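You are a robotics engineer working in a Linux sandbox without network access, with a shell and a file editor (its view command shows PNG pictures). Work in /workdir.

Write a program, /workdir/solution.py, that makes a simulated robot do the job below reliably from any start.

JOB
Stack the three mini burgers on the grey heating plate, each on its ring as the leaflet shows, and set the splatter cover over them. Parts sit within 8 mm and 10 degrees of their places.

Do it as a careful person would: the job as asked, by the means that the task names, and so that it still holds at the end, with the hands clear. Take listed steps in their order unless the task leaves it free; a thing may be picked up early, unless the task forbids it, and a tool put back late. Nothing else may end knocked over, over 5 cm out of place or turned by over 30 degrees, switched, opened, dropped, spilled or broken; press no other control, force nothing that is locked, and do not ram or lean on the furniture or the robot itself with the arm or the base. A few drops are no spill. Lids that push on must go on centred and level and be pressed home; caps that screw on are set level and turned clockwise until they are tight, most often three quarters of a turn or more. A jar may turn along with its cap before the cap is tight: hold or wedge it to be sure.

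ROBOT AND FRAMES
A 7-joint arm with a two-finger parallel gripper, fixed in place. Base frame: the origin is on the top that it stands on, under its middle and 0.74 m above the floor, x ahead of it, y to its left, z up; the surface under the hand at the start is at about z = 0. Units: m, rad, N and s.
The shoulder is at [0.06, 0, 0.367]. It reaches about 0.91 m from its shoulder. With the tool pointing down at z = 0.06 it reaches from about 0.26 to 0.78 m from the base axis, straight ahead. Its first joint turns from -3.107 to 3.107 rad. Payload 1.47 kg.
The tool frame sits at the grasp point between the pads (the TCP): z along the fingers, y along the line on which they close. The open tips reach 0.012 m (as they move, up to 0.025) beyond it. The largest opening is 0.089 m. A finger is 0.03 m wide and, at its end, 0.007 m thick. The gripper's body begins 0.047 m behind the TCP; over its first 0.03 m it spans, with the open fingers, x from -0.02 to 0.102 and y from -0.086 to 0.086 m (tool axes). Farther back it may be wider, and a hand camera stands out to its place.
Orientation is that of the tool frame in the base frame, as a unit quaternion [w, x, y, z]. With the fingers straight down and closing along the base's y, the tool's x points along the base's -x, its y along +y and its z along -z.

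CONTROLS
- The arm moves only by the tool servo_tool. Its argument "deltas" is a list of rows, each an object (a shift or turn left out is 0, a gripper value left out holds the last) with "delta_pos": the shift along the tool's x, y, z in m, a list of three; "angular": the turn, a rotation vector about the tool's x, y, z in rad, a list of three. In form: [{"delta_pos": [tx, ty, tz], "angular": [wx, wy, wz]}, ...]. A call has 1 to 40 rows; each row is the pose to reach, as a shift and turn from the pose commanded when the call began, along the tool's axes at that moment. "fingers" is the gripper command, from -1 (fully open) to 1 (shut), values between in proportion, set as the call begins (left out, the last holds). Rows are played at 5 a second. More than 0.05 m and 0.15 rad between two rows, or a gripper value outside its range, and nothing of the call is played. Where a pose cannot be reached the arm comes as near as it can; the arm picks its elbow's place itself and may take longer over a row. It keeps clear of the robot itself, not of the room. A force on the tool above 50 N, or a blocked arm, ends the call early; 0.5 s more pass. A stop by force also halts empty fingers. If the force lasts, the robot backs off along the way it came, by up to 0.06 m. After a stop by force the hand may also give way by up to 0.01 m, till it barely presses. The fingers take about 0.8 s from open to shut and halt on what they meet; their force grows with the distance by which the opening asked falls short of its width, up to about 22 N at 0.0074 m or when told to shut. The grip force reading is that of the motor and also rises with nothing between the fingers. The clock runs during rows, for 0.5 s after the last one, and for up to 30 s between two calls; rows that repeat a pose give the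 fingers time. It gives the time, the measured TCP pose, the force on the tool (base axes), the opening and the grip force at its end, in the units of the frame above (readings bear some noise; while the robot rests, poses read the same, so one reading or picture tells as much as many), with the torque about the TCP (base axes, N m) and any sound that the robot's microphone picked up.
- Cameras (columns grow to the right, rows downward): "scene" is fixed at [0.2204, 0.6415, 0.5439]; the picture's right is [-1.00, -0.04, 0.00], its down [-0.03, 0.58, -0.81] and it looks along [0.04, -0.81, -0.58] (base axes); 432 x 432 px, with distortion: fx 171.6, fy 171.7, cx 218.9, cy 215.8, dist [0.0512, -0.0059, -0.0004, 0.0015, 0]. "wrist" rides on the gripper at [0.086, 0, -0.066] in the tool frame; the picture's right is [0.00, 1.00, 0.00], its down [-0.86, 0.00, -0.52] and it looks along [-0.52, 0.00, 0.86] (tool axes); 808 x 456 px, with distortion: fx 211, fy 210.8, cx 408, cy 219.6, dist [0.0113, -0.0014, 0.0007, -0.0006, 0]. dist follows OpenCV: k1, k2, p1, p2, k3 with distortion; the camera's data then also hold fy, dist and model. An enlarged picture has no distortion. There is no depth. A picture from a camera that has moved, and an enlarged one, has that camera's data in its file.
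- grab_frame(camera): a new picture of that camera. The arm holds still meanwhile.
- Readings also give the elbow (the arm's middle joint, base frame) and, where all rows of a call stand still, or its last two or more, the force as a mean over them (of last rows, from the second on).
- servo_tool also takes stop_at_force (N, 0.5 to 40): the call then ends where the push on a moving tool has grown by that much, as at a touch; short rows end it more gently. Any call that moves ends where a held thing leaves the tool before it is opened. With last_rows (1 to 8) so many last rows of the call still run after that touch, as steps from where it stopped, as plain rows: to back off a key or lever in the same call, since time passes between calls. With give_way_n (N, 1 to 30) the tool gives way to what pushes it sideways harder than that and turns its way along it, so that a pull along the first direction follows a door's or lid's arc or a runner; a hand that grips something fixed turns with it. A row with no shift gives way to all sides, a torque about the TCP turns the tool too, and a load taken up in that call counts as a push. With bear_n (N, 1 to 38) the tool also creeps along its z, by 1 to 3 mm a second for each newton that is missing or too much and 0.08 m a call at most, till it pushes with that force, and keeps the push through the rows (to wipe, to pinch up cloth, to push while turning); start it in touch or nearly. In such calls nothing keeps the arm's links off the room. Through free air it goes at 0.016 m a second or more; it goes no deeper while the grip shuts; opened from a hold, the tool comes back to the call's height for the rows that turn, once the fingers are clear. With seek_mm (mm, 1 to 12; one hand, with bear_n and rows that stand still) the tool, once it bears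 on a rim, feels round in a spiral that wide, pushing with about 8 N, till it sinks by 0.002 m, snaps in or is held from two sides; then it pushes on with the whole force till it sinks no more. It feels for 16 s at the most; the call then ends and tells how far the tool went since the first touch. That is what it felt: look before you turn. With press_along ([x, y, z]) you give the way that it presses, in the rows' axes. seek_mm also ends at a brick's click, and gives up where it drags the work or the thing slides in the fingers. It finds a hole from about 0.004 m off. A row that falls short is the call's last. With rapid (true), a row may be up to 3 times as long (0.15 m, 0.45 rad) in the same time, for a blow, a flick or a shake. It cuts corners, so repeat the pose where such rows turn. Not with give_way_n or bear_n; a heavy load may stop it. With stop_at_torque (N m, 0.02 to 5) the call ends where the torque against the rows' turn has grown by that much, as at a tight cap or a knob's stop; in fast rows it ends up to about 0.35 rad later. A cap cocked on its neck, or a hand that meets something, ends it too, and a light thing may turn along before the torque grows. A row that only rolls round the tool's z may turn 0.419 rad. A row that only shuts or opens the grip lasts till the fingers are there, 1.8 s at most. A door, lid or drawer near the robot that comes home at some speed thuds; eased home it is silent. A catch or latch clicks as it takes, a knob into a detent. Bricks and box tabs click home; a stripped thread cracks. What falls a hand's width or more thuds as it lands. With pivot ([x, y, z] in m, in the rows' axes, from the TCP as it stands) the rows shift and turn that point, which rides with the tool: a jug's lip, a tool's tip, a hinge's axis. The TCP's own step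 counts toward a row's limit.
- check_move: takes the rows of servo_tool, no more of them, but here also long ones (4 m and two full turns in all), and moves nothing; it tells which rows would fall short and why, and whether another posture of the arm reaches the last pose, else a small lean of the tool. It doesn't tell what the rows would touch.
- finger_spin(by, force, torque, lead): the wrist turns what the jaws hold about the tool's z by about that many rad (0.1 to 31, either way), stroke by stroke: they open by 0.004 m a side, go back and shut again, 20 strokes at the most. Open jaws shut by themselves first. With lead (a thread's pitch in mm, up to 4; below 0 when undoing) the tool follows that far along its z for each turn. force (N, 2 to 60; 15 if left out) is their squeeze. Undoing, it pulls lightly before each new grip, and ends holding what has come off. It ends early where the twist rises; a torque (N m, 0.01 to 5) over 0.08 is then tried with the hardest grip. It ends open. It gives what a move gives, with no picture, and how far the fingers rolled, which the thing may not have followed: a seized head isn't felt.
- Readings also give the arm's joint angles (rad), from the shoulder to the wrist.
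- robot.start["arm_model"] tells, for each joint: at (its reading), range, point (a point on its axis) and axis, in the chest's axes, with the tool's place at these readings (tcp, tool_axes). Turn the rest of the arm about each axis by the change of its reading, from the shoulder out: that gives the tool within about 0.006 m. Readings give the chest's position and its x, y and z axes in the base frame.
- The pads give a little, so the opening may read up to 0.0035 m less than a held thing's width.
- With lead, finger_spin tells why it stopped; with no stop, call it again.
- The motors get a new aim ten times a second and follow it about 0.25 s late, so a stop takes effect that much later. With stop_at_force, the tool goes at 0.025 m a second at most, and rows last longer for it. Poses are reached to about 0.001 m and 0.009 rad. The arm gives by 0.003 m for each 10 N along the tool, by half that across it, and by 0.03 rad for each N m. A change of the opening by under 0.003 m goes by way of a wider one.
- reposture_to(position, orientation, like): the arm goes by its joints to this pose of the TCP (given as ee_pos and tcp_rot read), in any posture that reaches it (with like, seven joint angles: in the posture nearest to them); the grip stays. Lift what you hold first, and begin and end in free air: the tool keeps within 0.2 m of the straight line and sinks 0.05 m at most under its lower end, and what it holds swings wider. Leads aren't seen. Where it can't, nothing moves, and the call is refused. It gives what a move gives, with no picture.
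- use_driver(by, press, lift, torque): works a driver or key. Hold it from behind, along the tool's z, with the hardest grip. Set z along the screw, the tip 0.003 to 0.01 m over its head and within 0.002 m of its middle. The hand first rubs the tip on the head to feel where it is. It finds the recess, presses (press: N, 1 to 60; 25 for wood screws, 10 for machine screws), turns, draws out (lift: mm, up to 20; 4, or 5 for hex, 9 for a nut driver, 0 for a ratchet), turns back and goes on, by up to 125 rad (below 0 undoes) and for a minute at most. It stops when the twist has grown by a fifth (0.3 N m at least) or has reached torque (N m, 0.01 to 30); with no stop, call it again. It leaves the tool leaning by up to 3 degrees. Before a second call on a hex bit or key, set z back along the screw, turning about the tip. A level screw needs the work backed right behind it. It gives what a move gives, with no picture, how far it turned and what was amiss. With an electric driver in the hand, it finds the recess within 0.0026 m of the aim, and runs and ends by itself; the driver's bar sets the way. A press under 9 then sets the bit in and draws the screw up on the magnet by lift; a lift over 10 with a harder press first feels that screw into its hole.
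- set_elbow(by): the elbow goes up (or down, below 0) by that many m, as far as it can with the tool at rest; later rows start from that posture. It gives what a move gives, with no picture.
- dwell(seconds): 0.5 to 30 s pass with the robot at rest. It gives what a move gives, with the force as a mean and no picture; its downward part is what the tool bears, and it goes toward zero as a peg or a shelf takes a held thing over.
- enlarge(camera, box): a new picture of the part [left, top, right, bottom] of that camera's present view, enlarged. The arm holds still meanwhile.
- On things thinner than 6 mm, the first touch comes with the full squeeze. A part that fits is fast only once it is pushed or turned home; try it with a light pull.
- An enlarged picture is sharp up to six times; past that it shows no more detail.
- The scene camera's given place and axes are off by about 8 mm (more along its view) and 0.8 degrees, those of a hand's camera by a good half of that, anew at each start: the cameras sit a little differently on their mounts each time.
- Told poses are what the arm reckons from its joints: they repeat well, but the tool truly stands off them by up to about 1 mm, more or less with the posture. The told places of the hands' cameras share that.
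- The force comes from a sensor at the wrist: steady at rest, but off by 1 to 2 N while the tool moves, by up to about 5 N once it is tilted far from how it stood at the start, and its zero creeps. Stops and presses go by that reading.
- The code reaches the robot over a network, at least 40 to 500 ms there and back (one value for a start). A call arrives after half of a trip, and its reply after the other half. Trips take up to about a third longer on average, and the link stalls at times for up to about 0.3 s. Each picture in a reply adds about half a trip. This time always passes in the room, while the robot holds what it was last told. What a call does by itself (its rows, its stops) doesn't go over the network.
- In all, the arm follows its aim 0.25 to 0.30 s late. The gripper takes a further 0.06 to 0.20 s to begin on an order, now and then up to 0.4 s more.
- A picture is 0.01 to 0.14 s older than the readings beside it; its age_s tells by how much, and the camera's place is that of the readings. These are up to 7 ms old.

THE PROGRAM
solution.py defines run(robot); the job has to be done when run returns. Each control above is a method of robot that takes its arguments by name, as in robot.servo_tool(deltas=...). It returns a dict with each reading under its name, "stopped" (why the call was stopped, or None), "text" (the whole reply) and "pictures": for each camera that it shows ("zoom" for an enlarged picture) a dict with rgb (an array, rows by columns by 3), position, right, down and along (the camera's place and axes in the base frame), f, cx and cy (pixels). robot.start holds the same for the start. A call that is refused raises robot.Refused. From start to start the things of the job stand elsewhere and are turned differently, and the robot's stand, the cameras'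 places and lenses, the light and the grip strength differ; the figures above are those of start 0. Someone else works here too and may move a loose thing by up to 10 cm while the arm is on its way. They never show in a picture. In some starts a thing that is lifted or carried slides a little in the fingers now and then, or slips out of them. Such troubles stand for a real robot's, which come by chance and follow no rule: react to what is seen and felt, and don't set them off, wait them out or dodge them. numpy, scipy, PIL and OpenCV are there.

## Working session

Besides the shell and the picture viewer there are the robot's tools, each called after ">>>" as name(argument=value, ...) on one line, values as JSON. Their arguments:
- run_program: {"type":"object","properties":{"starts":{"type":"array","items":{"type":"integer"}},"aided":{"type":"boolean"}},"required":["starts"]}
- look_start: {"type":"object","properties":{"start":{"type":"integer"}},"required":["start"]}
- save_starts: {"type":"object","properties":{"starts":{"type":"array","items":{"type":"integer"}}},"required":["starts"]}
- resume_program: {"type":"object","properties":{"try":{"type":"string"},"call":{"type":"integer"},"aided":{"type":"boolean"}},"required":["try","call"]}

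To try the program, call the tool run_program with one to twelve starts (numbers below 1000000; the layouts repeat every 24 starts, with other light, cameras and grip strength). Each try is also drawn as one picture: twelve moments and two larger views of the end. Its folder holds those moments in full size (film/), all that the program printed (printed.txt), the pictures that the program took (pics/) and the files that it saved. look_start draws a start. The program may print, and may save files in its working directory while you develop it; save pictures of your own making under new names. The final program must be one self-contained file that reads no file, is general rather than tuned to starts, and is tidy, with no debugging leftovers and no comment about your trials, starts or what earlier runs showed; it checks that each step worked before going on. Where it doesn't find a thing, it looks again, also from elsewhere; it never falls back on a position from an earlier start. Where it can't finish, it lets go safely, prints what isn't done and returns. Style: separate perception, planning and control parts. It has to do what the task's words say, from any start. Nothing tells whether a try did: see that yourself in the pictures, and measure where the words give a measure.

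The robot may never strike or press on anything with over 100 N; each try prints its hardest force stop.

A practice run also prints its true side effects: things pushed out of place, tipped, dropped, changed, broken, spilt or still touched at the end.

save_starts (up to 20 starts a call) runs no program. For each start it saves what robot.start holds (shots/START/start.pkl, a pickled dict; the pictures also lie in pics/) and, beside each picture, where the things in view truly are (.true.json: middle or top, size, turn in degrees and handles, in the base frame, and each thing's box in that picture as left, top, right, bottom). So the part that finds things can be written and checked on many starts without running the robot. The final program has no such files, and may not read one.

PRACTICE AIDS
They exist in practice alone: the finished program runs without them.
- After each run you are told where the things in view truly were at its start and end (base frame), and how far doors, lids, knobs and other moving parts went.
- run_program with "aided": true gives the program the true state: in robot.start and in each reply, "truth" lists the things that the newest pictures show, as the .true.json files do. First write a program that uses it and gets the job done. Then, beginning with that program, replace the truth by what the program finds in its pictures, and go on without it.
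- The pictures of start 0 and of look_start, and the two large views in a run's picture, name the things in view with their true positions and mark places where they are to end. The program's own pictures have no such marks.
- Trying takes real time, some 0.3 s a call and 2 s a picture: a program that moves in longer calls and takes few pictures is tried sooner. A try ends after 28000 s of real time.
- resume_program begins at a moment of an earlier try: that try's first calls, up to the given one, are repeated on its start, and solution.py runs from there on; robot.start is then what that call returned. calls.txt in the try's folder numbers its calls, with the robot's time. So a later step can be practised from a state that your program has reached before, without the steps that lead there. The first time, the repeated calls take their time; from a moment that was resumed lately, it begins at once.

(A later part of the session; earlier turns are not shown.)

View /workdir/dev/m0.png

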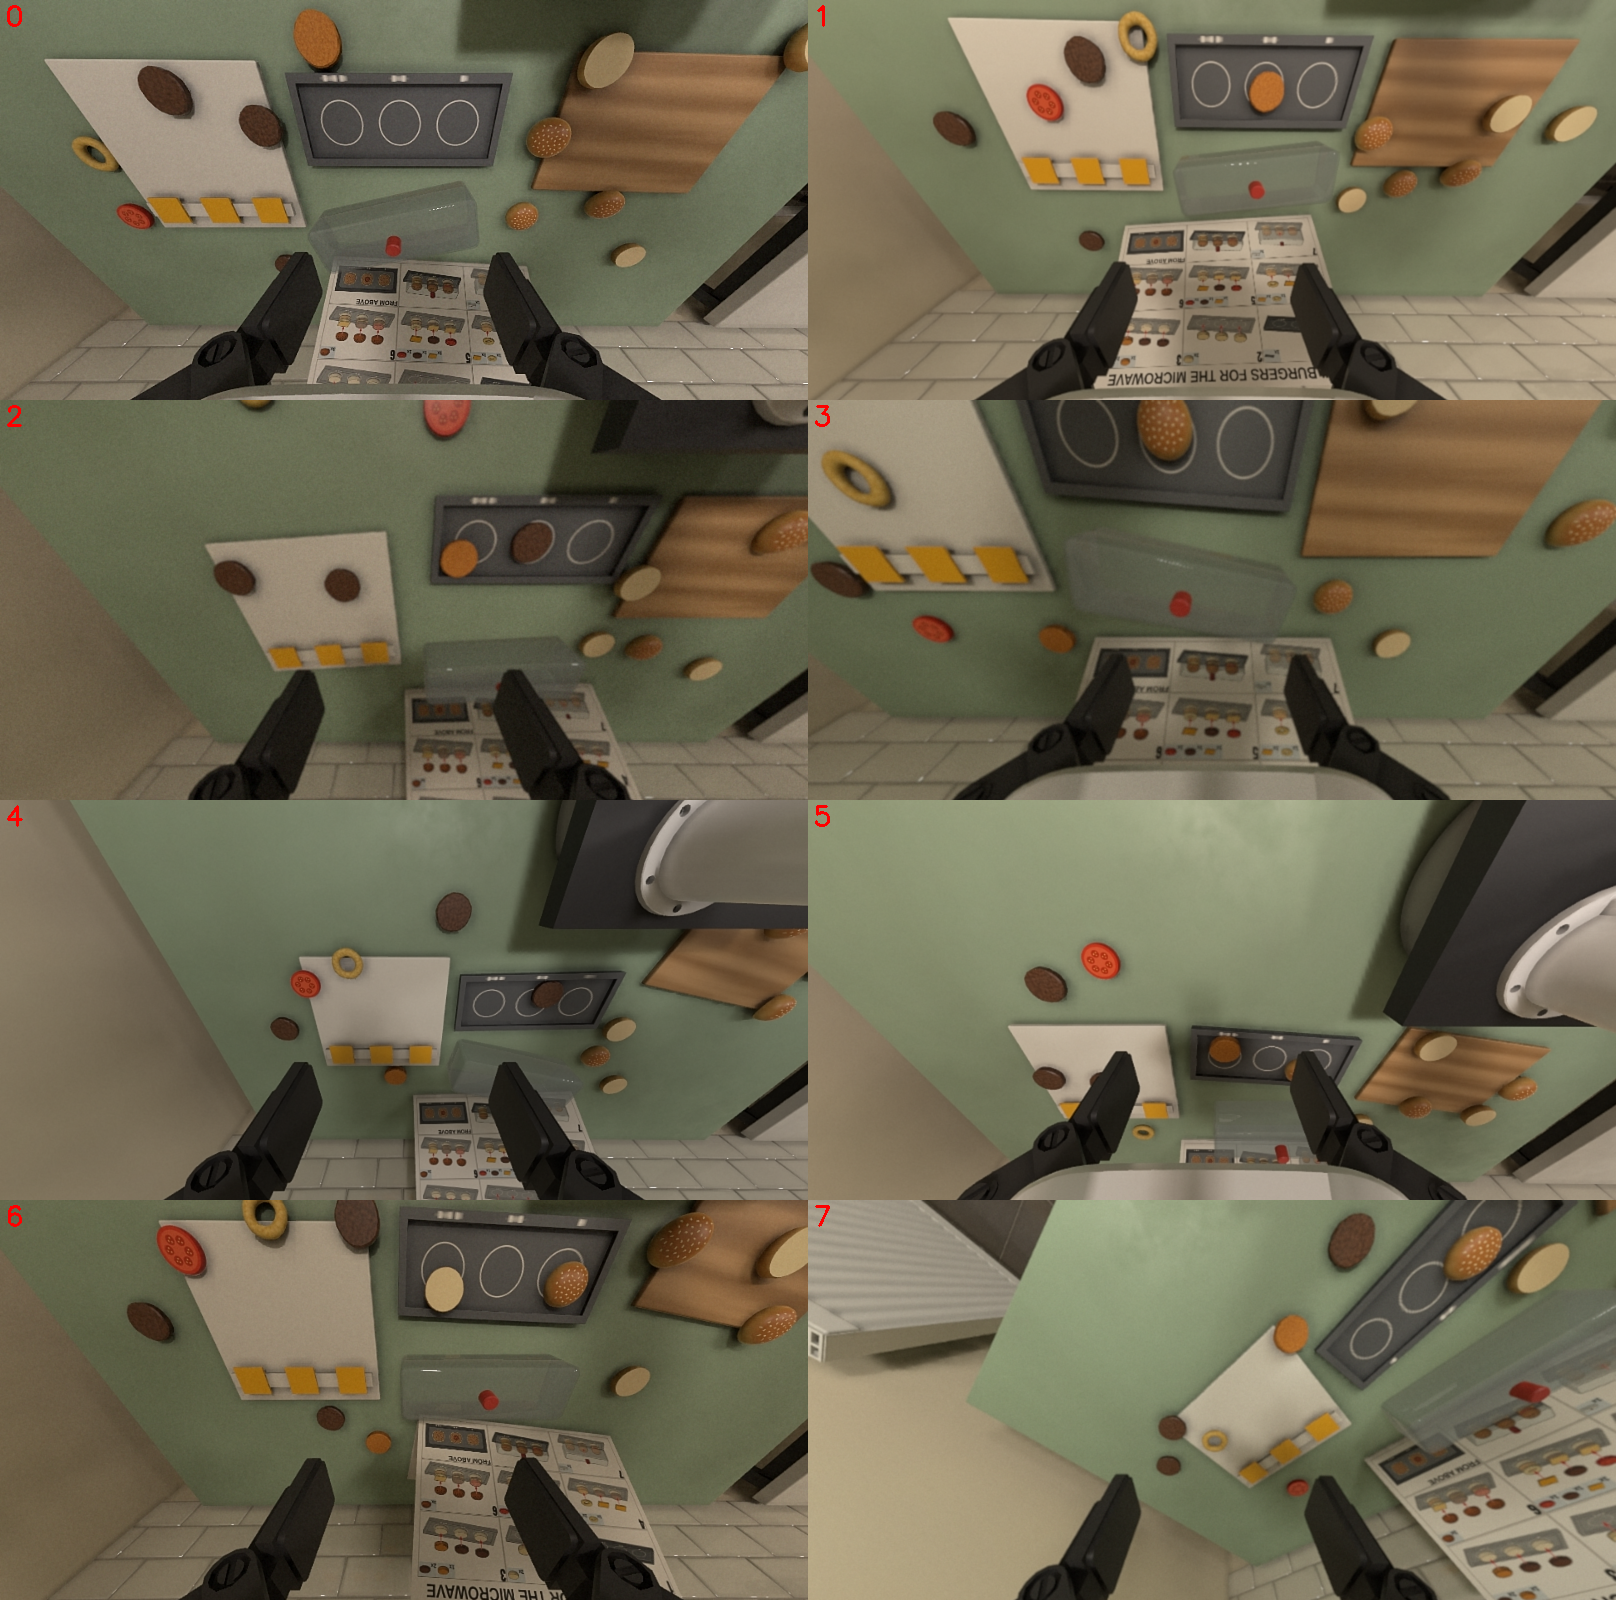

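View /workdir/dev/m1.png

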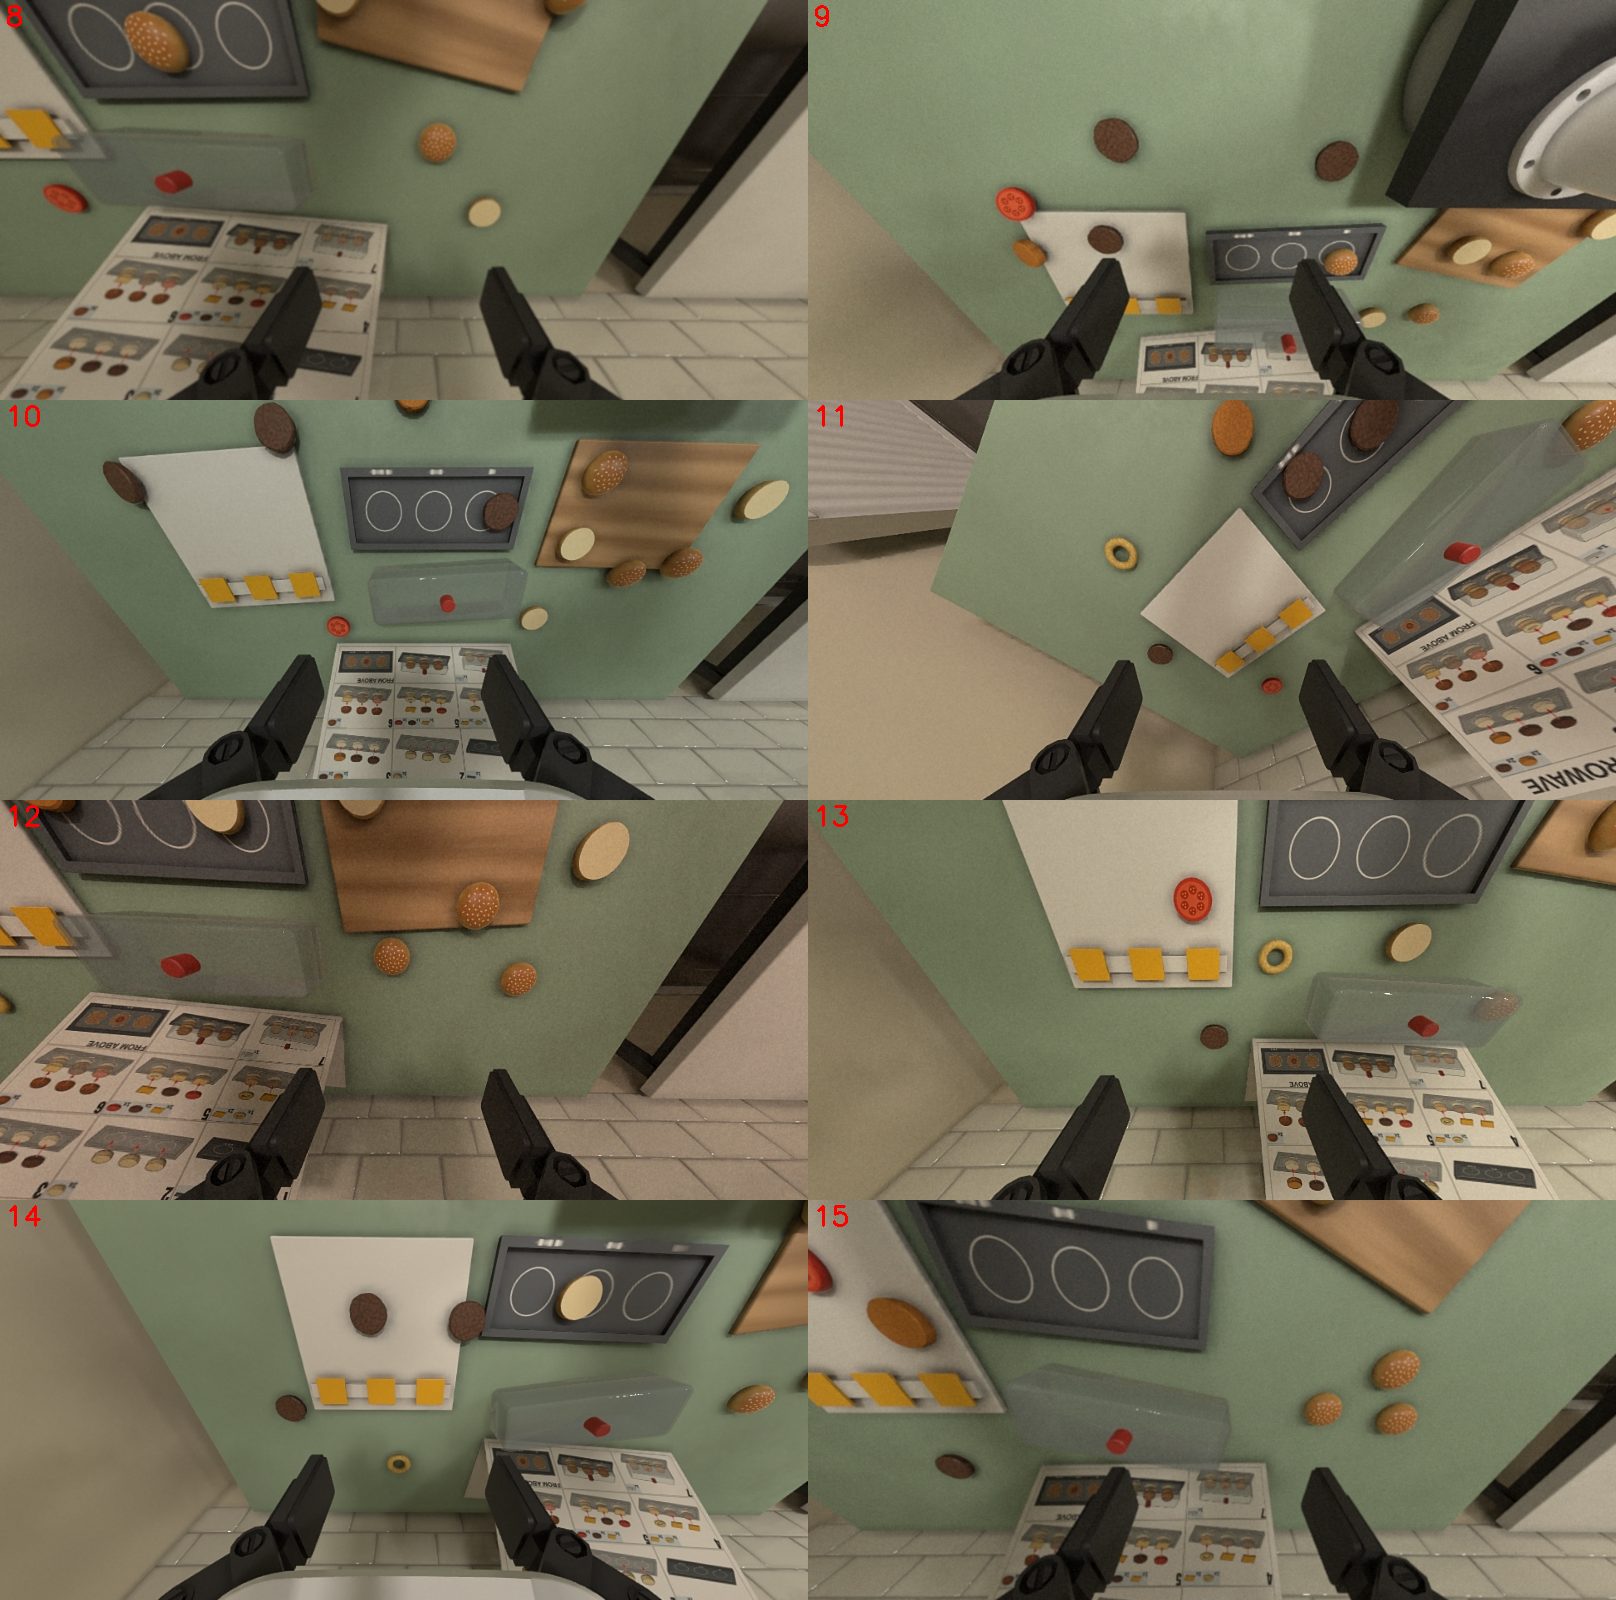

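View /workdir/dev/m2.png

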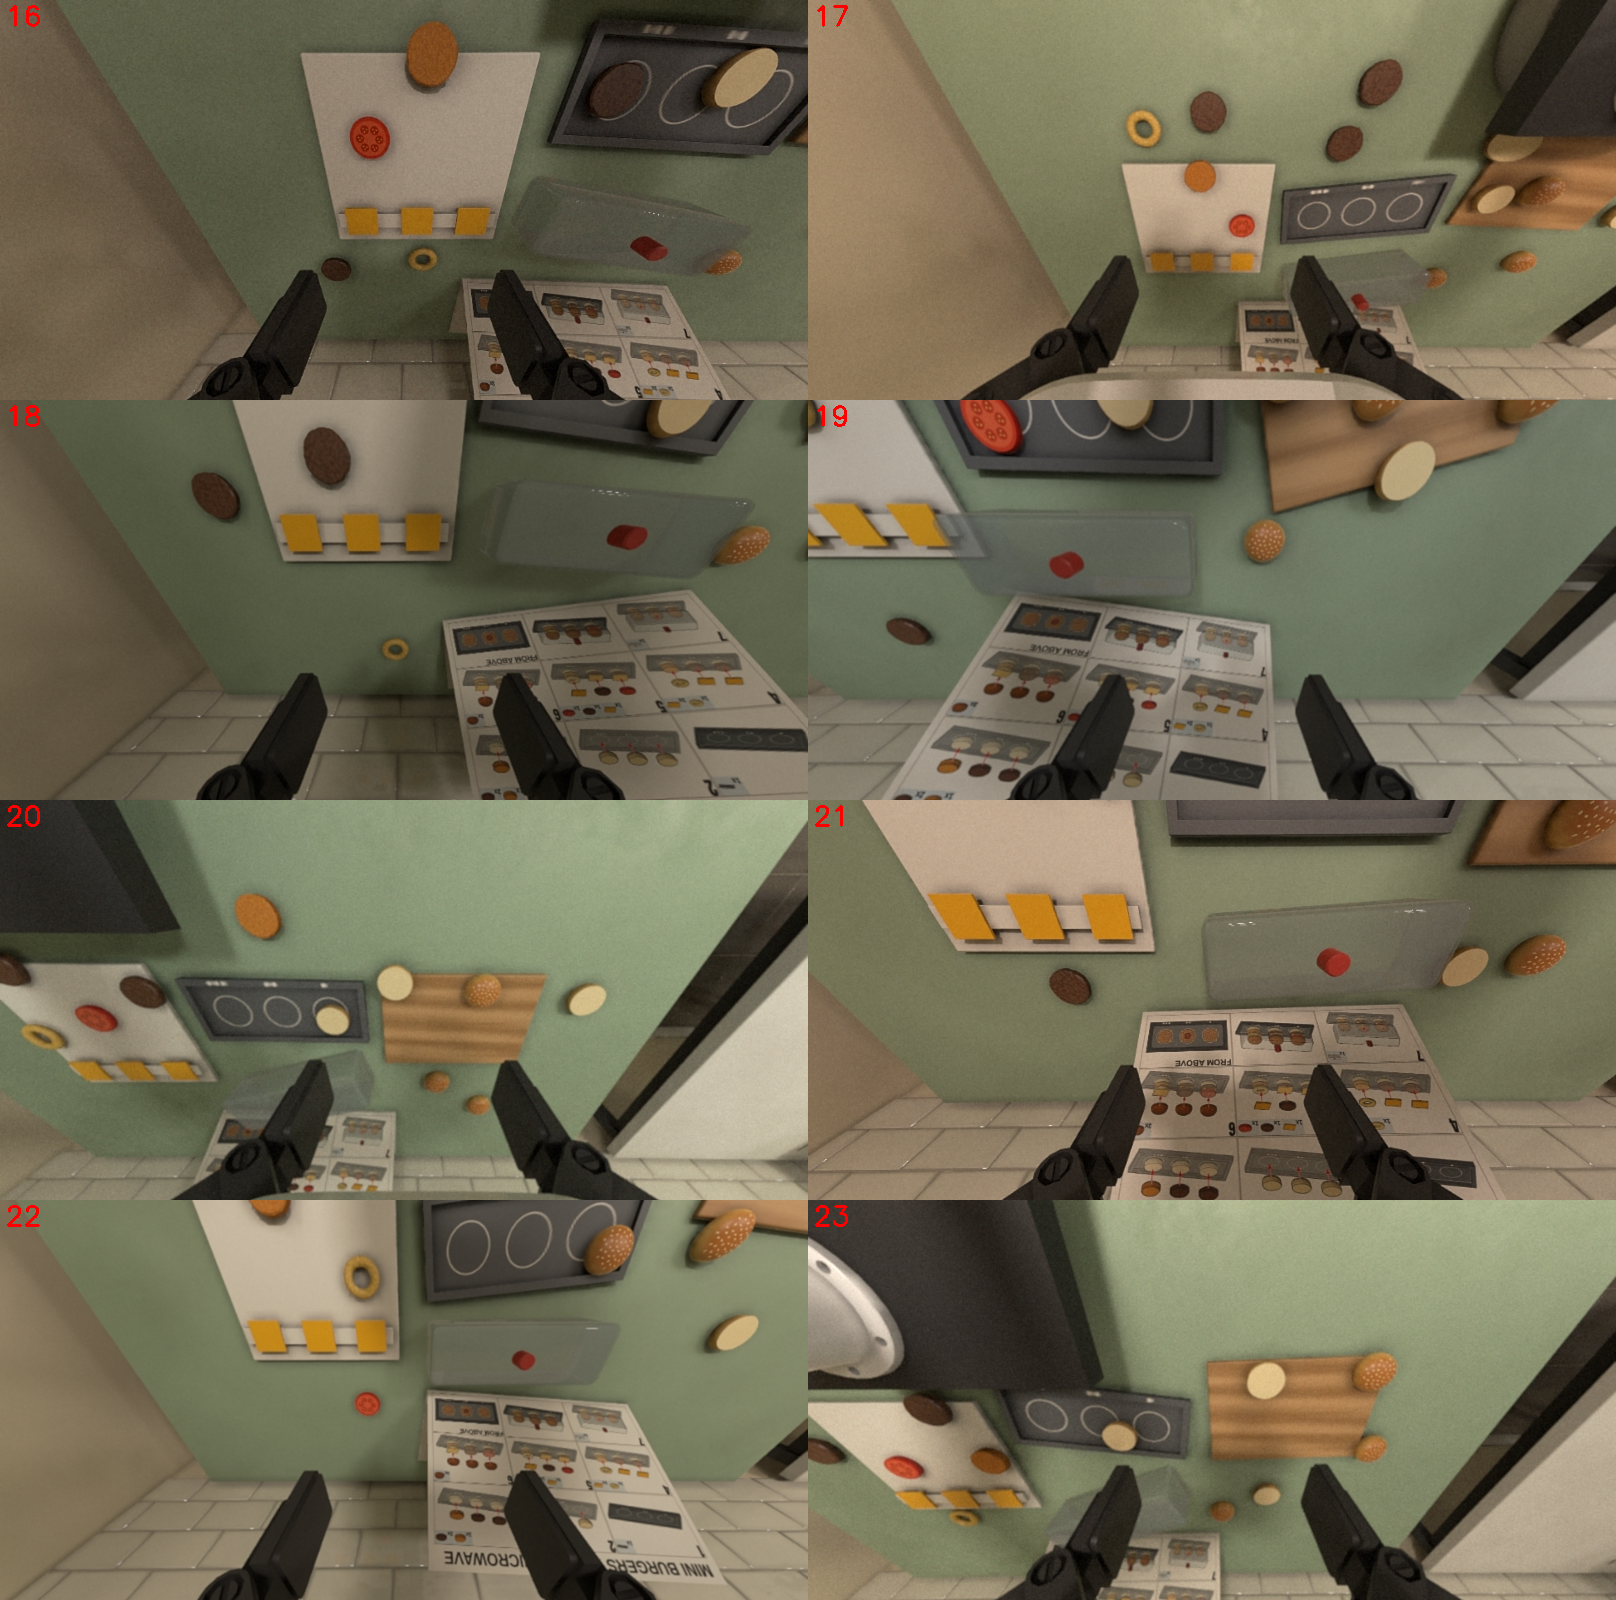

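```bash
cd /workdir; cat > dev/tab.py <<'E'
import pickle, json, numpy as np
for s in range(24):
    d=pickle.load(open(f'shots/{s}/start.pkl','rb'))
    T={}
    for f in ['scene','wrist']:
        for x in json.load(open(f'shots/{s}/pics/000_{f}.true.json'))['things']:
            T[(x['name'],tuple(x['centre']))]=x
    print(s,d['ee_pos'],d['tcp_rot'],'scene',d['pictures']['scene']['position'],d['pictures']['scene']['f'],d['pictures']['scene']['rgb'].shape,'wf',d['pictures']['wrist']['f'],d['pictures']['wrist']['rgb'].shape, d['chest position'],len(T))
    o=''
    for k in sorted(T):
        x=T[k]
        if 'cheddar' in x['name'] or 'plate' in x['name'] or 'cover' in x['name']:
            o+=' %s%s y%d'%(x['name'][:3],x['centre'],x['yaw'])
    print('   ',o)
names=set()
A=[]
for s in range(24):
    T={}
    for f in ['scene','wrist']:
        for x in json.load(open(f'shots/{s}/pics/000_{f}.true.json'))['things']:
            T[(x['name'],tuple(x['centre']))]=x
    A+=list(T.values())
for n in sorted({x['name'] for x in A}):
    c=np.array([x['centre'] for x in A if x['name']==n]); print(n,len(c),c.min(0),c.max(0),{tuple(x['size']) for x in A if x['name']==n},sorted(x['tilt'] for x in A if x['name']==n and x['tilt']>0))
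E
python3 dev/tab.py
```

```text
0 [0.313, -0.1896, 0.2819] [0.002, 0.003, 1.0, 0.001] scene [0.2204 0.6415 0.5439] 171.6 (432, 432, 3) wf 211.0 (456, 808, 3) [-0.0, -0.0, 0.3671] 16
     che[0.414, -0.608, 0.02] y-90 che[0.414, -0.52, 0.02] y-90 che[0.414, -0.432, 0.02] y-90 hea[0.273, -0.2, 0.007] y-90
1 [0.372, -0.2787, 0.3415] [0.0, 0.0, 1.0, 0.0] scene [ 0.0551 -0.4969  0.7014] 200.2 (432, 432, 3) wf 211.0 (456, 808, 3) [-0.0001, -0.0, 0.3669] 16
     che[0.414, -0.608, 0.02] y-90 che[0.414, -0.52, 0.02] y-90 che[0.414, -0.432, 0.02] y-90 hea[0.273, -0.2, 0.007] y-90
2 [0.2553, -0.3132, 0.276] [0.0, 0.0, 1.0, 0.0] scene [0.3967 0.4946 0.7017] 170.4 (432, 432, 3) wf 211.0 (456, 808, 3) [-0.0001, -0.0, 0.367] 16
     che[0.439, -0.375, 0.02] y-86 che[0.445, -0.463, 0.02] y-86 che[0.452, -0.551, 0.02] y-86 hea[0.236, -0.125, 0.007] y-90
3 [0.4129, 0.1118, 0.235] [0.001, 0.0, 1.0, -0.001] scene [ 0.2213 -0.6429  0.5424] 171.9 (432, 432, 3) wf 211.0 (456, 808, 3) [-0.0001, -0.0001, 0.3668] 16
     che[0.414, -0.358, 0.02] y-90 che[0.414, -0.27, 0.02] y-90 che[0.414, -0.182, 0.02] y-90 hea[0.275, 0.061, 0.007] y-94
4 [0.182, -0.3129, 0.3229] [0.0, 0.0, 1.0, 0.001] scene [0.3969 0.4944 0.7018] 174.5 (432, 432, 3) wf 211.0 (456, 808, 3) [-0.0, 0.0002, 0.3669] 16
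     che[0.414, -0.458, 0.02] y-90 che[0.414, -0.37, 0.02] y-90 che[0.414, -0.282, 0.02] y-90 hea[0.289, -0.061, 0.007] y-89
5 [0.0881, -0.3465, 0.2355] [0.0, 0.0, 1.0, 0.0] scene [0.4023 0.6418 0.704 ] 181.5 (432, 432, 3) wf 211.0 (456, 808, 3) [0.0001, 0.0001, 0.3671] 16
     che[0.414, -0.658, 0.02] y-90 che[0.414, -0.57, 0.02] y-90 che[0.414, -0.482, 0.02] y-90 hea[0.276, -0.246, 0.007] y-95
6 [0.3573, -0.2746, 0.3193] [0.0, -0.001, 1.0, 0.0] scene [ 0.0521 -0.6448  0.7012] 161.4 (432, 432, 3) wf 211.0 (456, 808, 3) [0.0001, -0.0, 0.367] 16
     che[0.414, -0.558, 0.02] y-90 che[0.414, -0.47, 0.02] y-90 che[0.414, -0.382, 0.02] y-90 hea[0.254, -0.143, 0.007] y-93
7 [0.4249, -0.1836, 0.3113] [0.0, 0.0, 1.0, 0.0] scene [0.3985 0.4943 0.7014] 168.1 (432, 432, 3) wf 211.0 (456, 808, 3) [-0.0001, -0.0001, 0.3672] 16
     che[0.563, 0.023, 0.02] y-45 che[0.625, -0.039, 0.02] y-45 che[0.687, -0.102, 0.02] y-45 hea[0.328, 0.113, 0.007] y146
8 [0.4557, 0.0777, 0.2755] [-0.001, 0.0, 1.0, -0.001] scene [ 0.0528 -0.645   0.7012] 159.8 (432, 432, 3) wf 211.0 (456, 808, 3) [0.0002, 0.0, 0.3669] 16
     che[0.414, -0.608, 0.02] y-90 che[0.414, -0.52, 0.02] y-90 che[0.414, -0.432, 0.02] y-90 hea[0.311, -0.204, 0.007] y-89
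9 [0.1166, -0.34, 0.2366] [0.0, 0.0, 1.0, 0.0] scene [ 0.3975 -0.6455  0.541 ] 169.3 (432, 432, 3) wf 211.0 (456, 808, 3) [0.0002, 0.0002, 0.3669] 16
     che[0.414, -0.608, 0.02] y-90 che[0.414, -0.52, 0.02] y-90 che[0.414, -0.432, 0.02] y-90 hea[0.291, -0.2, 0.007] y-86
10 [0.3483, -0.3027, 0.3438] [0.0, 0.0, 1.0, 0.0] scene [ 0.2209 -0.6461  0.5403] 136.6 (432, 432, 3) wf 211.0 (456, 808, 3) [0.0001, 0.0001, 0.367] 16
     che[0.42, -0.505, 0.02] y-86 che[0.426, -0.592, 0.02] y-86 che[0.432, -0.68, 0.02] y-86 hea[0.292, -0.255, 0.007] y-90
11 [0.4437, -0.1318, 0.3098] [0.0, -0.001, 1.0, 0.0] scene [0.3987 0.4951 0.7009] 164.6 (432, 432, 3) wf 211.0 (456, 808, 3) [0.0001, -0.0001, 0.3671] 16
     che[0.563, 0.023, 0.02] y-45 che[0.625, -0.039, 0.02] y-45 che[0.687, -0.102, 0.02] y-45 hea[0.291, 0.065, 0.007] y-43
12 [0.4579, 0.0687, 0.2736] [0.001, 0.0, 1.0, 0.0] scene [ 0.0531 -0.6448  0.7015] 176.9 (432, 432, 3) wf 211.0 (456, 808, 3) [0.0, 0.0, 0.367] 16
     che[0.414, -0.608, 0.02] y-90 che[0.414, -0.52, 0.02] y-90 che[0.414, -0.432, 0.02] y-90 hea[0.293, -0.212, 0.007] y-92
13 [0.4025, -0.2623, 0.2896] [-0.001, 0.001, 1.0, 0.001] scene [0.3981 0.6428 0.7027] 177.8 (432, 432, 3) wf 211.0 (456, 808, 3) [0.0002, 0.0, 0.3669] 16
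     che[0.414, -0.458, 0.02] y-90 che[0.414, -0.37, 0.02] y-90 che[0.414, -0.282, 0.02] y-90 hea[0.273, -0.05, 0.007] y-90
14 [0.348, -0.3205, 0.2982] [0.0, 0.0, 1.0, 0.0] scene [0.3982 0.4942 0.7015] 164.9 (432, 432, 3) wf 211.0 (456, 808, 3) [-0.0002, -0.0001, 0.367] 16
     che[0.414, -0.458, 0.02] y-90 che[0.414, -0.37, 0.02] y-90 che[0.414, -0.282, 0.02] y-90 hea[0.263, -0.053, 0.007] y-92
15 [0.378, 0.3003, 0.237] [0.0, 0.0, 1.0, 0.0] scene [ 0.3983 -0.4935  0.542 ] 159.7 (432, 432, 3) wf 211.0 (456, 808, 3) [-0.0, 0.0001, 0.367] 16
     che[0.414, -0.258, 0.02] y-90 che[0.414, -0.17, 0.02] y-90 che[0.414, -0.082, 0.02] y-90 hea[0.282, 0.141, 0.007] y-96
16 [0.3238, -0.2847, 0.2441] [-0.001, -0.002, 1.0, -0.001] scene [0.221  0.644  0.7015] 176.6 (432, 432, 3) wf 211.0 (456, 808, 3) [-0.0, -0.0001, 0.3669] 16
     che[0.414, -0.358, 0.02] y-90 che[0.414, -0.27, 0.02] y-90 che[0.414, -0.182, 0.02] y-90 hea[0.242, 0.061, 0.007] y-93
17 [0.1796, -0.4897, 0.3004] [0.0, 0.0, 1.0, 0.0] scene [ 0.3971 -0.6459  0.5408] 161.0 (432, 432, 3) wf 211.0 (456, 808, 3) [0.0, 0.0002, 0.3668] 16
     che[0.414, -0.608, 0.02] y-90 che[0.414, -0.52, 0.02] y-90 che[0.414, -0.432, 0.02] y-90 hea[0.294, -0.207, 0.007] y-84
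18 [0.4522, -0.1002, 0.2855] [-0.001, -0.001, 1.0, 0.0] scene [ 0.2232 -0.4942  0.7019] 174.9 (432, 432, 3) wf 211.0 (456, 808, 3) [0.0002, -0.0003, 0.3668] 16
     che[0.414, -0.258, 0.02] y-90 che[0.414, -0.17, 0.02] y-90 che[0.414, -0.082, 0.02] y-90 hea[0.25, 0.136, 0.007] y-97
19 [0.4628, 0.0001, 0.2578] [0.0, 0.0, 1.0, 0.0] scene [ 0.0544 -0.646   0.7015] 181.9 (432, 432, 3) wf 211.0 (456, 808, 3) [0.0001, -0.0001, 0.3672] 16
     che[0.414, -0.558, 0.02] y-90 che[0.414, -0.47, 0.02] y-90 che[0.414, -0.382, 0.02] y-90 hea[0.293, -0.142, 0.007] y-91
20 [0.1863, 0.4845, 0.2675] [0.0, 0.0, 1.0, 0.0] scene [0.3984 0.6461 0.7004] 199.9 (432, 432, 3) wf 211.0 (456, 808, 3) [-0.0001, 0.0001, 0.3671] 16
     che[0.414, -0.158, 0.02] y-90 che[0.414, -0.07, 0.02] y-90 che[0.414, 0.018, 0.02] y-90 hea[0.285, 0.257, 0.007] y-91
21 [0.4742, -0.2459, 0.2423] [0.0, 0.0, 1.0, 0.0] scene [ 0.053  -0.4967  0.7005] 194.8 (432, 432, 3) wf 211.0 (456, 808, 3) [-0.0001, 0.0002, 0.3672] 16
     che[0.414, -0.558, 0.02] y-90 che[0.414, -0.47, 0.02] y-90 che[0.414, -0.382, 0.02] y-90 hea[0.273, -0.15, 0.007] y-90
22 [0.4324, -0.0135, 0.3443] [0.0, 0.001, 1.0, 0.0] scene [ 0.2197 -0.4928  0.5425] 158.5 (432, 432, 3) wf 211.0 (456, 808, 3) [-0.0002, -0.0, 0.3669] 16
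     che[0.414, -0.258, 0.02] y-90 che[0.414, -0.17, 0.02] y-90 che[0.414, -0.082, 0.02] y-90 hea[0.288, 0.156, 0.007] y-85
23 [0.1371, 0.3543, 0.2495] [0.0, 0.0, 1.0, 0.0] scene [0.3975 0.6458 0.5407] 152.4 (432, 432, 3) wf 211.0 (456, 808, 3) [-0.0001, 0.0, 0.367] 16
     che[0.414, -0.258, 0.02] y-90 che[0.414, -0.17, 0.02] y-90 che[0.414, -0.082, 0.02] y-90 hea[0.238, 0.155, 0.007] y-98
cheddar square 72 [ 0.414 -0.68   0.02 ] [0.687 0.023 0.02 ] {(0.05, 0.05, 0.004)} []
chicken fillet 24 [ 0.122 -0.708  0.008] [0.563 0.273 0.018] {(0.055, 0.055, 0.015)} [5, 5, 18, 20]
heating plate 24 [ 0.236 -0.255  0.007] [0.328 0.257 0.007] {(0.3, 0.124, 0.013)} []
mini bun base 72 [-0.046 -0.228  0.008] [0.557 0.782 0.018] {(0.056, 0.056, 0.016)} [6, 6, 18, 25]
mini bun top 72 [ 0.07  -0.219  0.012] [0.538 0.649 0.022] {(0.056, 0.056, 0.024)} [1, 4, 5, 12, 12, 13, 13, 14, 14, 15, 17, 18, 20, 22]
mini patty 72 [ 0.044 -0.748  0.006] [0.681 0.068 0.016] {(0.056, 0.056, 0.012)} [3, 5, 13, 14, 15, 17, 19]
onion ring 24 [ 0.064 -0.683  0.006] [ 0.641 -0.089  0.016] {(0.054, 0.054, 0.012)} [19]
tomato slice 24 [ 0.088 -0.736  0.005] [0.783 0.029 0.015] {(0.053, 0.053, 0.009)} [15]
```

```bash
cd /workdir; cat > solution.py <<'E'
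import numpy as np, pickle, time
from scipy.spatial.transform import Rotation as Rot

def quat_R(q): return Rot.from_quat([q[1],q[2],q[3],q[0]]).as_matrix()
def down(yaw=0.0, pitch=0.0):
    return Rot.from_euler('z',yaw).as_matrix()@Rot.from_euler('y',-pitch).as_matrix()@np.diag([-1.,1,-1])
class A:
    def __init__(s,robot): s.r=robot; s.last=robot.start
    def move(s,p,R,**k):
        p0=np.array(s.last['ee_pos']); R0=quat_R(s.last['tcp_rot'])
        d=R0.T@(np.array(p)-p0); w=Rot.from_matrix(R0.T@R).as_rotvec()
        n=int(max(1,np.ceil(np.linalg.norm(d)/0.04),np.ceil(np.linalg.norm(w)/0.13)))
        s.last=s.r.servo_tool(deltas=[{'delta_pos':list(d*i/n),'angular':list(w*i/n)} for i in range(1,n+1)],**k)
        print(s.last['text'], list(s.last.get('pictures',{}).keys()))
def run(robot):
    a=A(robot)
    print(robot.start.keys())
    print(robot.start.get('truth'))
    a.move([0.42,-0.2,0.30],down(0,0.45))
    r=robot.grab_frame(camera='wrist'); print(r['text'], r.keys())
    r=robot.enlarge(camera='wrist',box=[250,80,570,330]); print(r['text'], {k:v for k,v in r['pictures']['zoom'].items() if k!='rgb'}, r['pictures']['zoom']['rgb'].shape)
    a.move([0.33,-0.2,0.30],down(0,-0.45))
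    r=robot.grab_frame(camera='wrist')
    r=robot.enlarge(camera='wrist',box=[250,80,570,330]); print(r['text'], {k:v for k,v in r['pictures']['zoom'].items() if k!='rgb'}, r['pictures']['zoom']['rgb'].shape)
    r=robot.enlarge(camera='scene',box=[110,140,280,310]); print(r['text'], {k:v for k,v in r['pictures']['zoom'].items() if k!='rgb'}, r['pictures']['zoom']['rgb'].shape)
E
```

```text
(no output)
```

>>> run_program(starts=[0], aided=true)

```text
start 0: the program ran to its end; ended at 4 s after 7 calls; force stops 0; side effects: none; picture: runs/004_start0/film.png
truly, at the start (base frame, m): heating plate middle [0.273, -0.2, 0.007], turned -90.0 degrees; mini bun base middle [0.201, 0.058, 0.018], turned -53.0 degrees; mini patty middle [0.234, -0.513, 0.016], turned -97.0 degrees; cheddar square middle [0.414, -0.608, 0.02], turned -90.0 degrees; tomato slice middle [0.435, -0.699, 0.005], turned -73.0 degrees; mini bun top middle [0.406, 0.161, 0.017], turned 80.0 degrees; mini bun base middle [0.524, 0.268, 0.008], turned 62.0 degrees; mini patty middle [0.558, -0.449, 0.006], turned 68.0 degrees; cheddar square middle [0.414, -0.52, 0.02], turned -90.0 degrees; mini patty middle [0.276, -0.401, 0.016], turned -161.0 degrees; mini bun top middle [0.433, 0.026, 0.012], turned 93.0 degrees; mini bun base middle [0.185, 0.306, 0.015], turned 153.0 degrees; chicken fillet middle [0.178, -0.3, 0.008], turned -145.0 degrees; onion ring middle [0.32, -0.683, 0.006], turned -179.0 degrees; cheddar square middle [0.414, -0.432, 0.02], turned -90.0 degrees; mini bun top middle [0.292, 0.02, 0.02], turned 167.0 degrees
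truly, at the end (base frame, m): heating plate middle [0.273, -0.2, 0.007], turned -90.0 degrees; mini bun base middle [0.201, 0.058, 0.018], turned -53.0 degrees; mini patty middle [0.234, -0.513, 0.016], turned -97.0 degrees; cheddar square middle [0.414, -0.608, 0.02], turned -90.0 degrees; tomato slice middle [0.435, -0.699, 0.005], turned -73.0 degrees; mini bun top middle [0.406, 0.161, 0.017], turned 80.0 degrees; mini bun base middle [0.524, 0.268, 0.008], turned 62.0 degrees; mini patty middle [0.558, -0.449, 0.006], turned 68.0 degrees; cheddar square middle [0.414, -0.52, 0.02], turned -90.0 degrees; mini patty middle [0.276, -0.401, 0.016], turned -161.0 degrees; mini bun top middle [0.433, 0.026, 0.012], turned 93.0 degrees; mini bun base middle [0.185, 0.306, 0.015], turned 153.0 degrees; chicken fillet middle [0.178, -0.3, 0.008], turned -145.0 degrees; onion ring middle [0.32, -0.683, 0.006], turned -179.0 degrees; cheddar square middle [0.414, -0.432, 0.02], turned -90.0 degrees; mini bun top middle [0.292, 0.02, 0.02], turned 167.0 degrees
[0.185, 0.306, 0.015], 'size': [0.056, 0.056, 0.016], 'yaw': 153.0, 'tilt': 18, 'foot_top_z': [-0.003, 0.033]}, {'name': 'chicken fillet', 'centre': [0.178, -0.3, 0.008], 'size': [0.055, 0.055, 0.015], 'yaw': -145.0, 'tilt': 0, 'foot_top_z': [0.0, 0.015]}, {'name': 'onion ring', 'centre': [0.32, -0.683, 0.006], 'size': [0.054, 0.054, 0.012], 'yaw': -179.0, 'tilt': 0, 'foot_top_z': [0.0, 0.012]}, {'name': 'cheddar square', 'centre': [0.414, -0.432, 0.02], 'size': [0.05, 0.05, 0.004], 'yaw': -90.0, 'tilt': 0, 'foot_top_z': [0.018, 0.022]}, {'name': 'mini bun top', 'centre': [0.292, 0.02, 0.02], 'size': [0.056, 0.056, 0.024], 'yaw': 167.0, 'tilt': 18, 'foot_top_z': [-0.002, 0.041]}]
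time_s: 1.4
ee_pos: [0.4201, -0.1999, 0.2997]
tcp_rot: [0.221, 0.0, 0.975, 0.002]
wrist_force: [0.2, -0.3, 1.0]
torque: [0.04, 0.08, 0.02]
width: 0.0888
grip_force: 0.0
joint angles: [-0.728, -0.384, 0.145, 2.625, 0.557, 0.588, 2.14]
elbow: [0.0189, 0.047, 0.658]
joints allow a turn about the tool's z of: [1.047, -6.283]
chest position: [-0.0, -0.0, 0.3671]
chest axes: [[1.0, 0.0, 0.0], [0.0, 1.0, 0.0], [0.0, 0.0, 1.0]] []
taken dict_keys(['stopped', 'text', 'taken', 'truth', 'pictures'])
1.83 times; it has an f, cx and cy of its own {'position': array([ 0.3136, -0.2002,  0.3228]), 'right': array([-5.0e-04,  1.0e+00,  4.4e-03]), 'down': array([ 0.5478, -0.0034,  0.8366]), 'along': array([ 0.8366,  0.0028, -0.5478]), 'f': 385.2, 'cx': 400.0, 'cy': 254.2, 'age_s': 0.037} (455, 808, 3)
time_s: 3.6
ee_pos: [0.3301, -0.2006, 0.2996]
tcp_rot: [-0.22, 0.0, 0.975, -0.003]
wrist_force: [0.0, 0.3, -0.7]
torque: [-0.05, 0.05, 0.03]
width: 0.0888
grip_force: 0.0
joint angles: [-0.906, -0.112, 0.4, 2.22, -0.178, 1.414, 2.688]
elbow: [0.0862, -0.0001, 0.664]
joints allow a turn about the tool's z of: [0.349, -5.76]
chest position: [-0.0, -0.0, 0.3671]
chest axes: [[1.0, 0.0, 0.0], [0.0, 1.0, 0.0], [0.0, 0.0, 1.0]] []
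1.83 times; it has an f, cx and cy of its own {'position': array([ 0.2806, -0.1998,  0.3973]), 'right': array([-0.0016,  1.    , -0.0054]), 'down': array([0.9951, 0.0021, 0.0992]), 'along': array([ 0.0992, -0.0052, -0.995 ]), 'f': 385.2, 'cx': 400.0, 'cy': 254.2, 'age_s': 0.026} (455, 808, 3)
2.57 times; it has an f, cx and cy of its own {'position': array([0.2204, 0.6415, 0.5439]), 'right': array([-0.999 , -0.0446,  0.    ]), 'down': array([-0.026 ,  0.5828, -0.8122]), 'along': array([ 0.0362, -0.8114, -0.5834]), 'f': 441.8, 'cx': 275.9, 'cy': 192.9, 'age_s': 0.041} (432, 432, 3)
```

```bash
cd /workdir; ls -R runs/004_start0; cat runs/004_start0/calls.txt; python3 -c "
import cv2,glob
f=sorted(glob.glob('runs/004_start0/pics/*.png'));print(f)
z=[x for x in f if 'zoom' in x]
im=cv2.imread(z[0]); im=cv2.rotate(im,cv2.ROTATE_180); cv2.imwrite('dev/a.png',cv2.resize(im,None,fx=2,fy=2,interpolation=cv2.INTER_CUBIC))
cv2.imwrite('dev/b.png',cv2.imread(z[1]))
"
```

```text
runs/004_start0:
calls.txt
film
film.png
pics
printed.txt
solution.py

runs/004_start0/film:
00_0s.png
01_0s.png
02_0s.png
03_0s.png
04_0s.png
05_0s.png
06_4s.png
07_4s.png
08_4s.png
09_4s.png
10_4s.png
11_4s.png

runs/004_start0/pics:
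000_scene.json
000_scene.png
000_wrist.json
000_wrist.png
002_wrist.json
002_wrist.png
003_zoom.json
003_zoom.png
005_wrist.json
005_wrist.png
006_zoom.json
006_zoom.png
007_zoom.json
007_zoom.png
1 1.4 s servo_tool
2 1.5 s grab_frame
3 1.6 s enlarge
4 3.6 s servo_tool
5 3.7 s grab_frame
6 3.8 s enlarge
7 3.9 s enlarge
['runs/004_start0/pics/000_scene.png', 'runs/004_start0/pics/000_wrist.png', 'runs/004_start0/pics/002_wrist.png', 'runs/004_start0/pics/003_zoom.png', 'runs/004_start0/pics/005_wrist.png', 'runs/004_start0/pics/006_zoom.png', 'runs/004_start0/pics/007_zoom.png']
```

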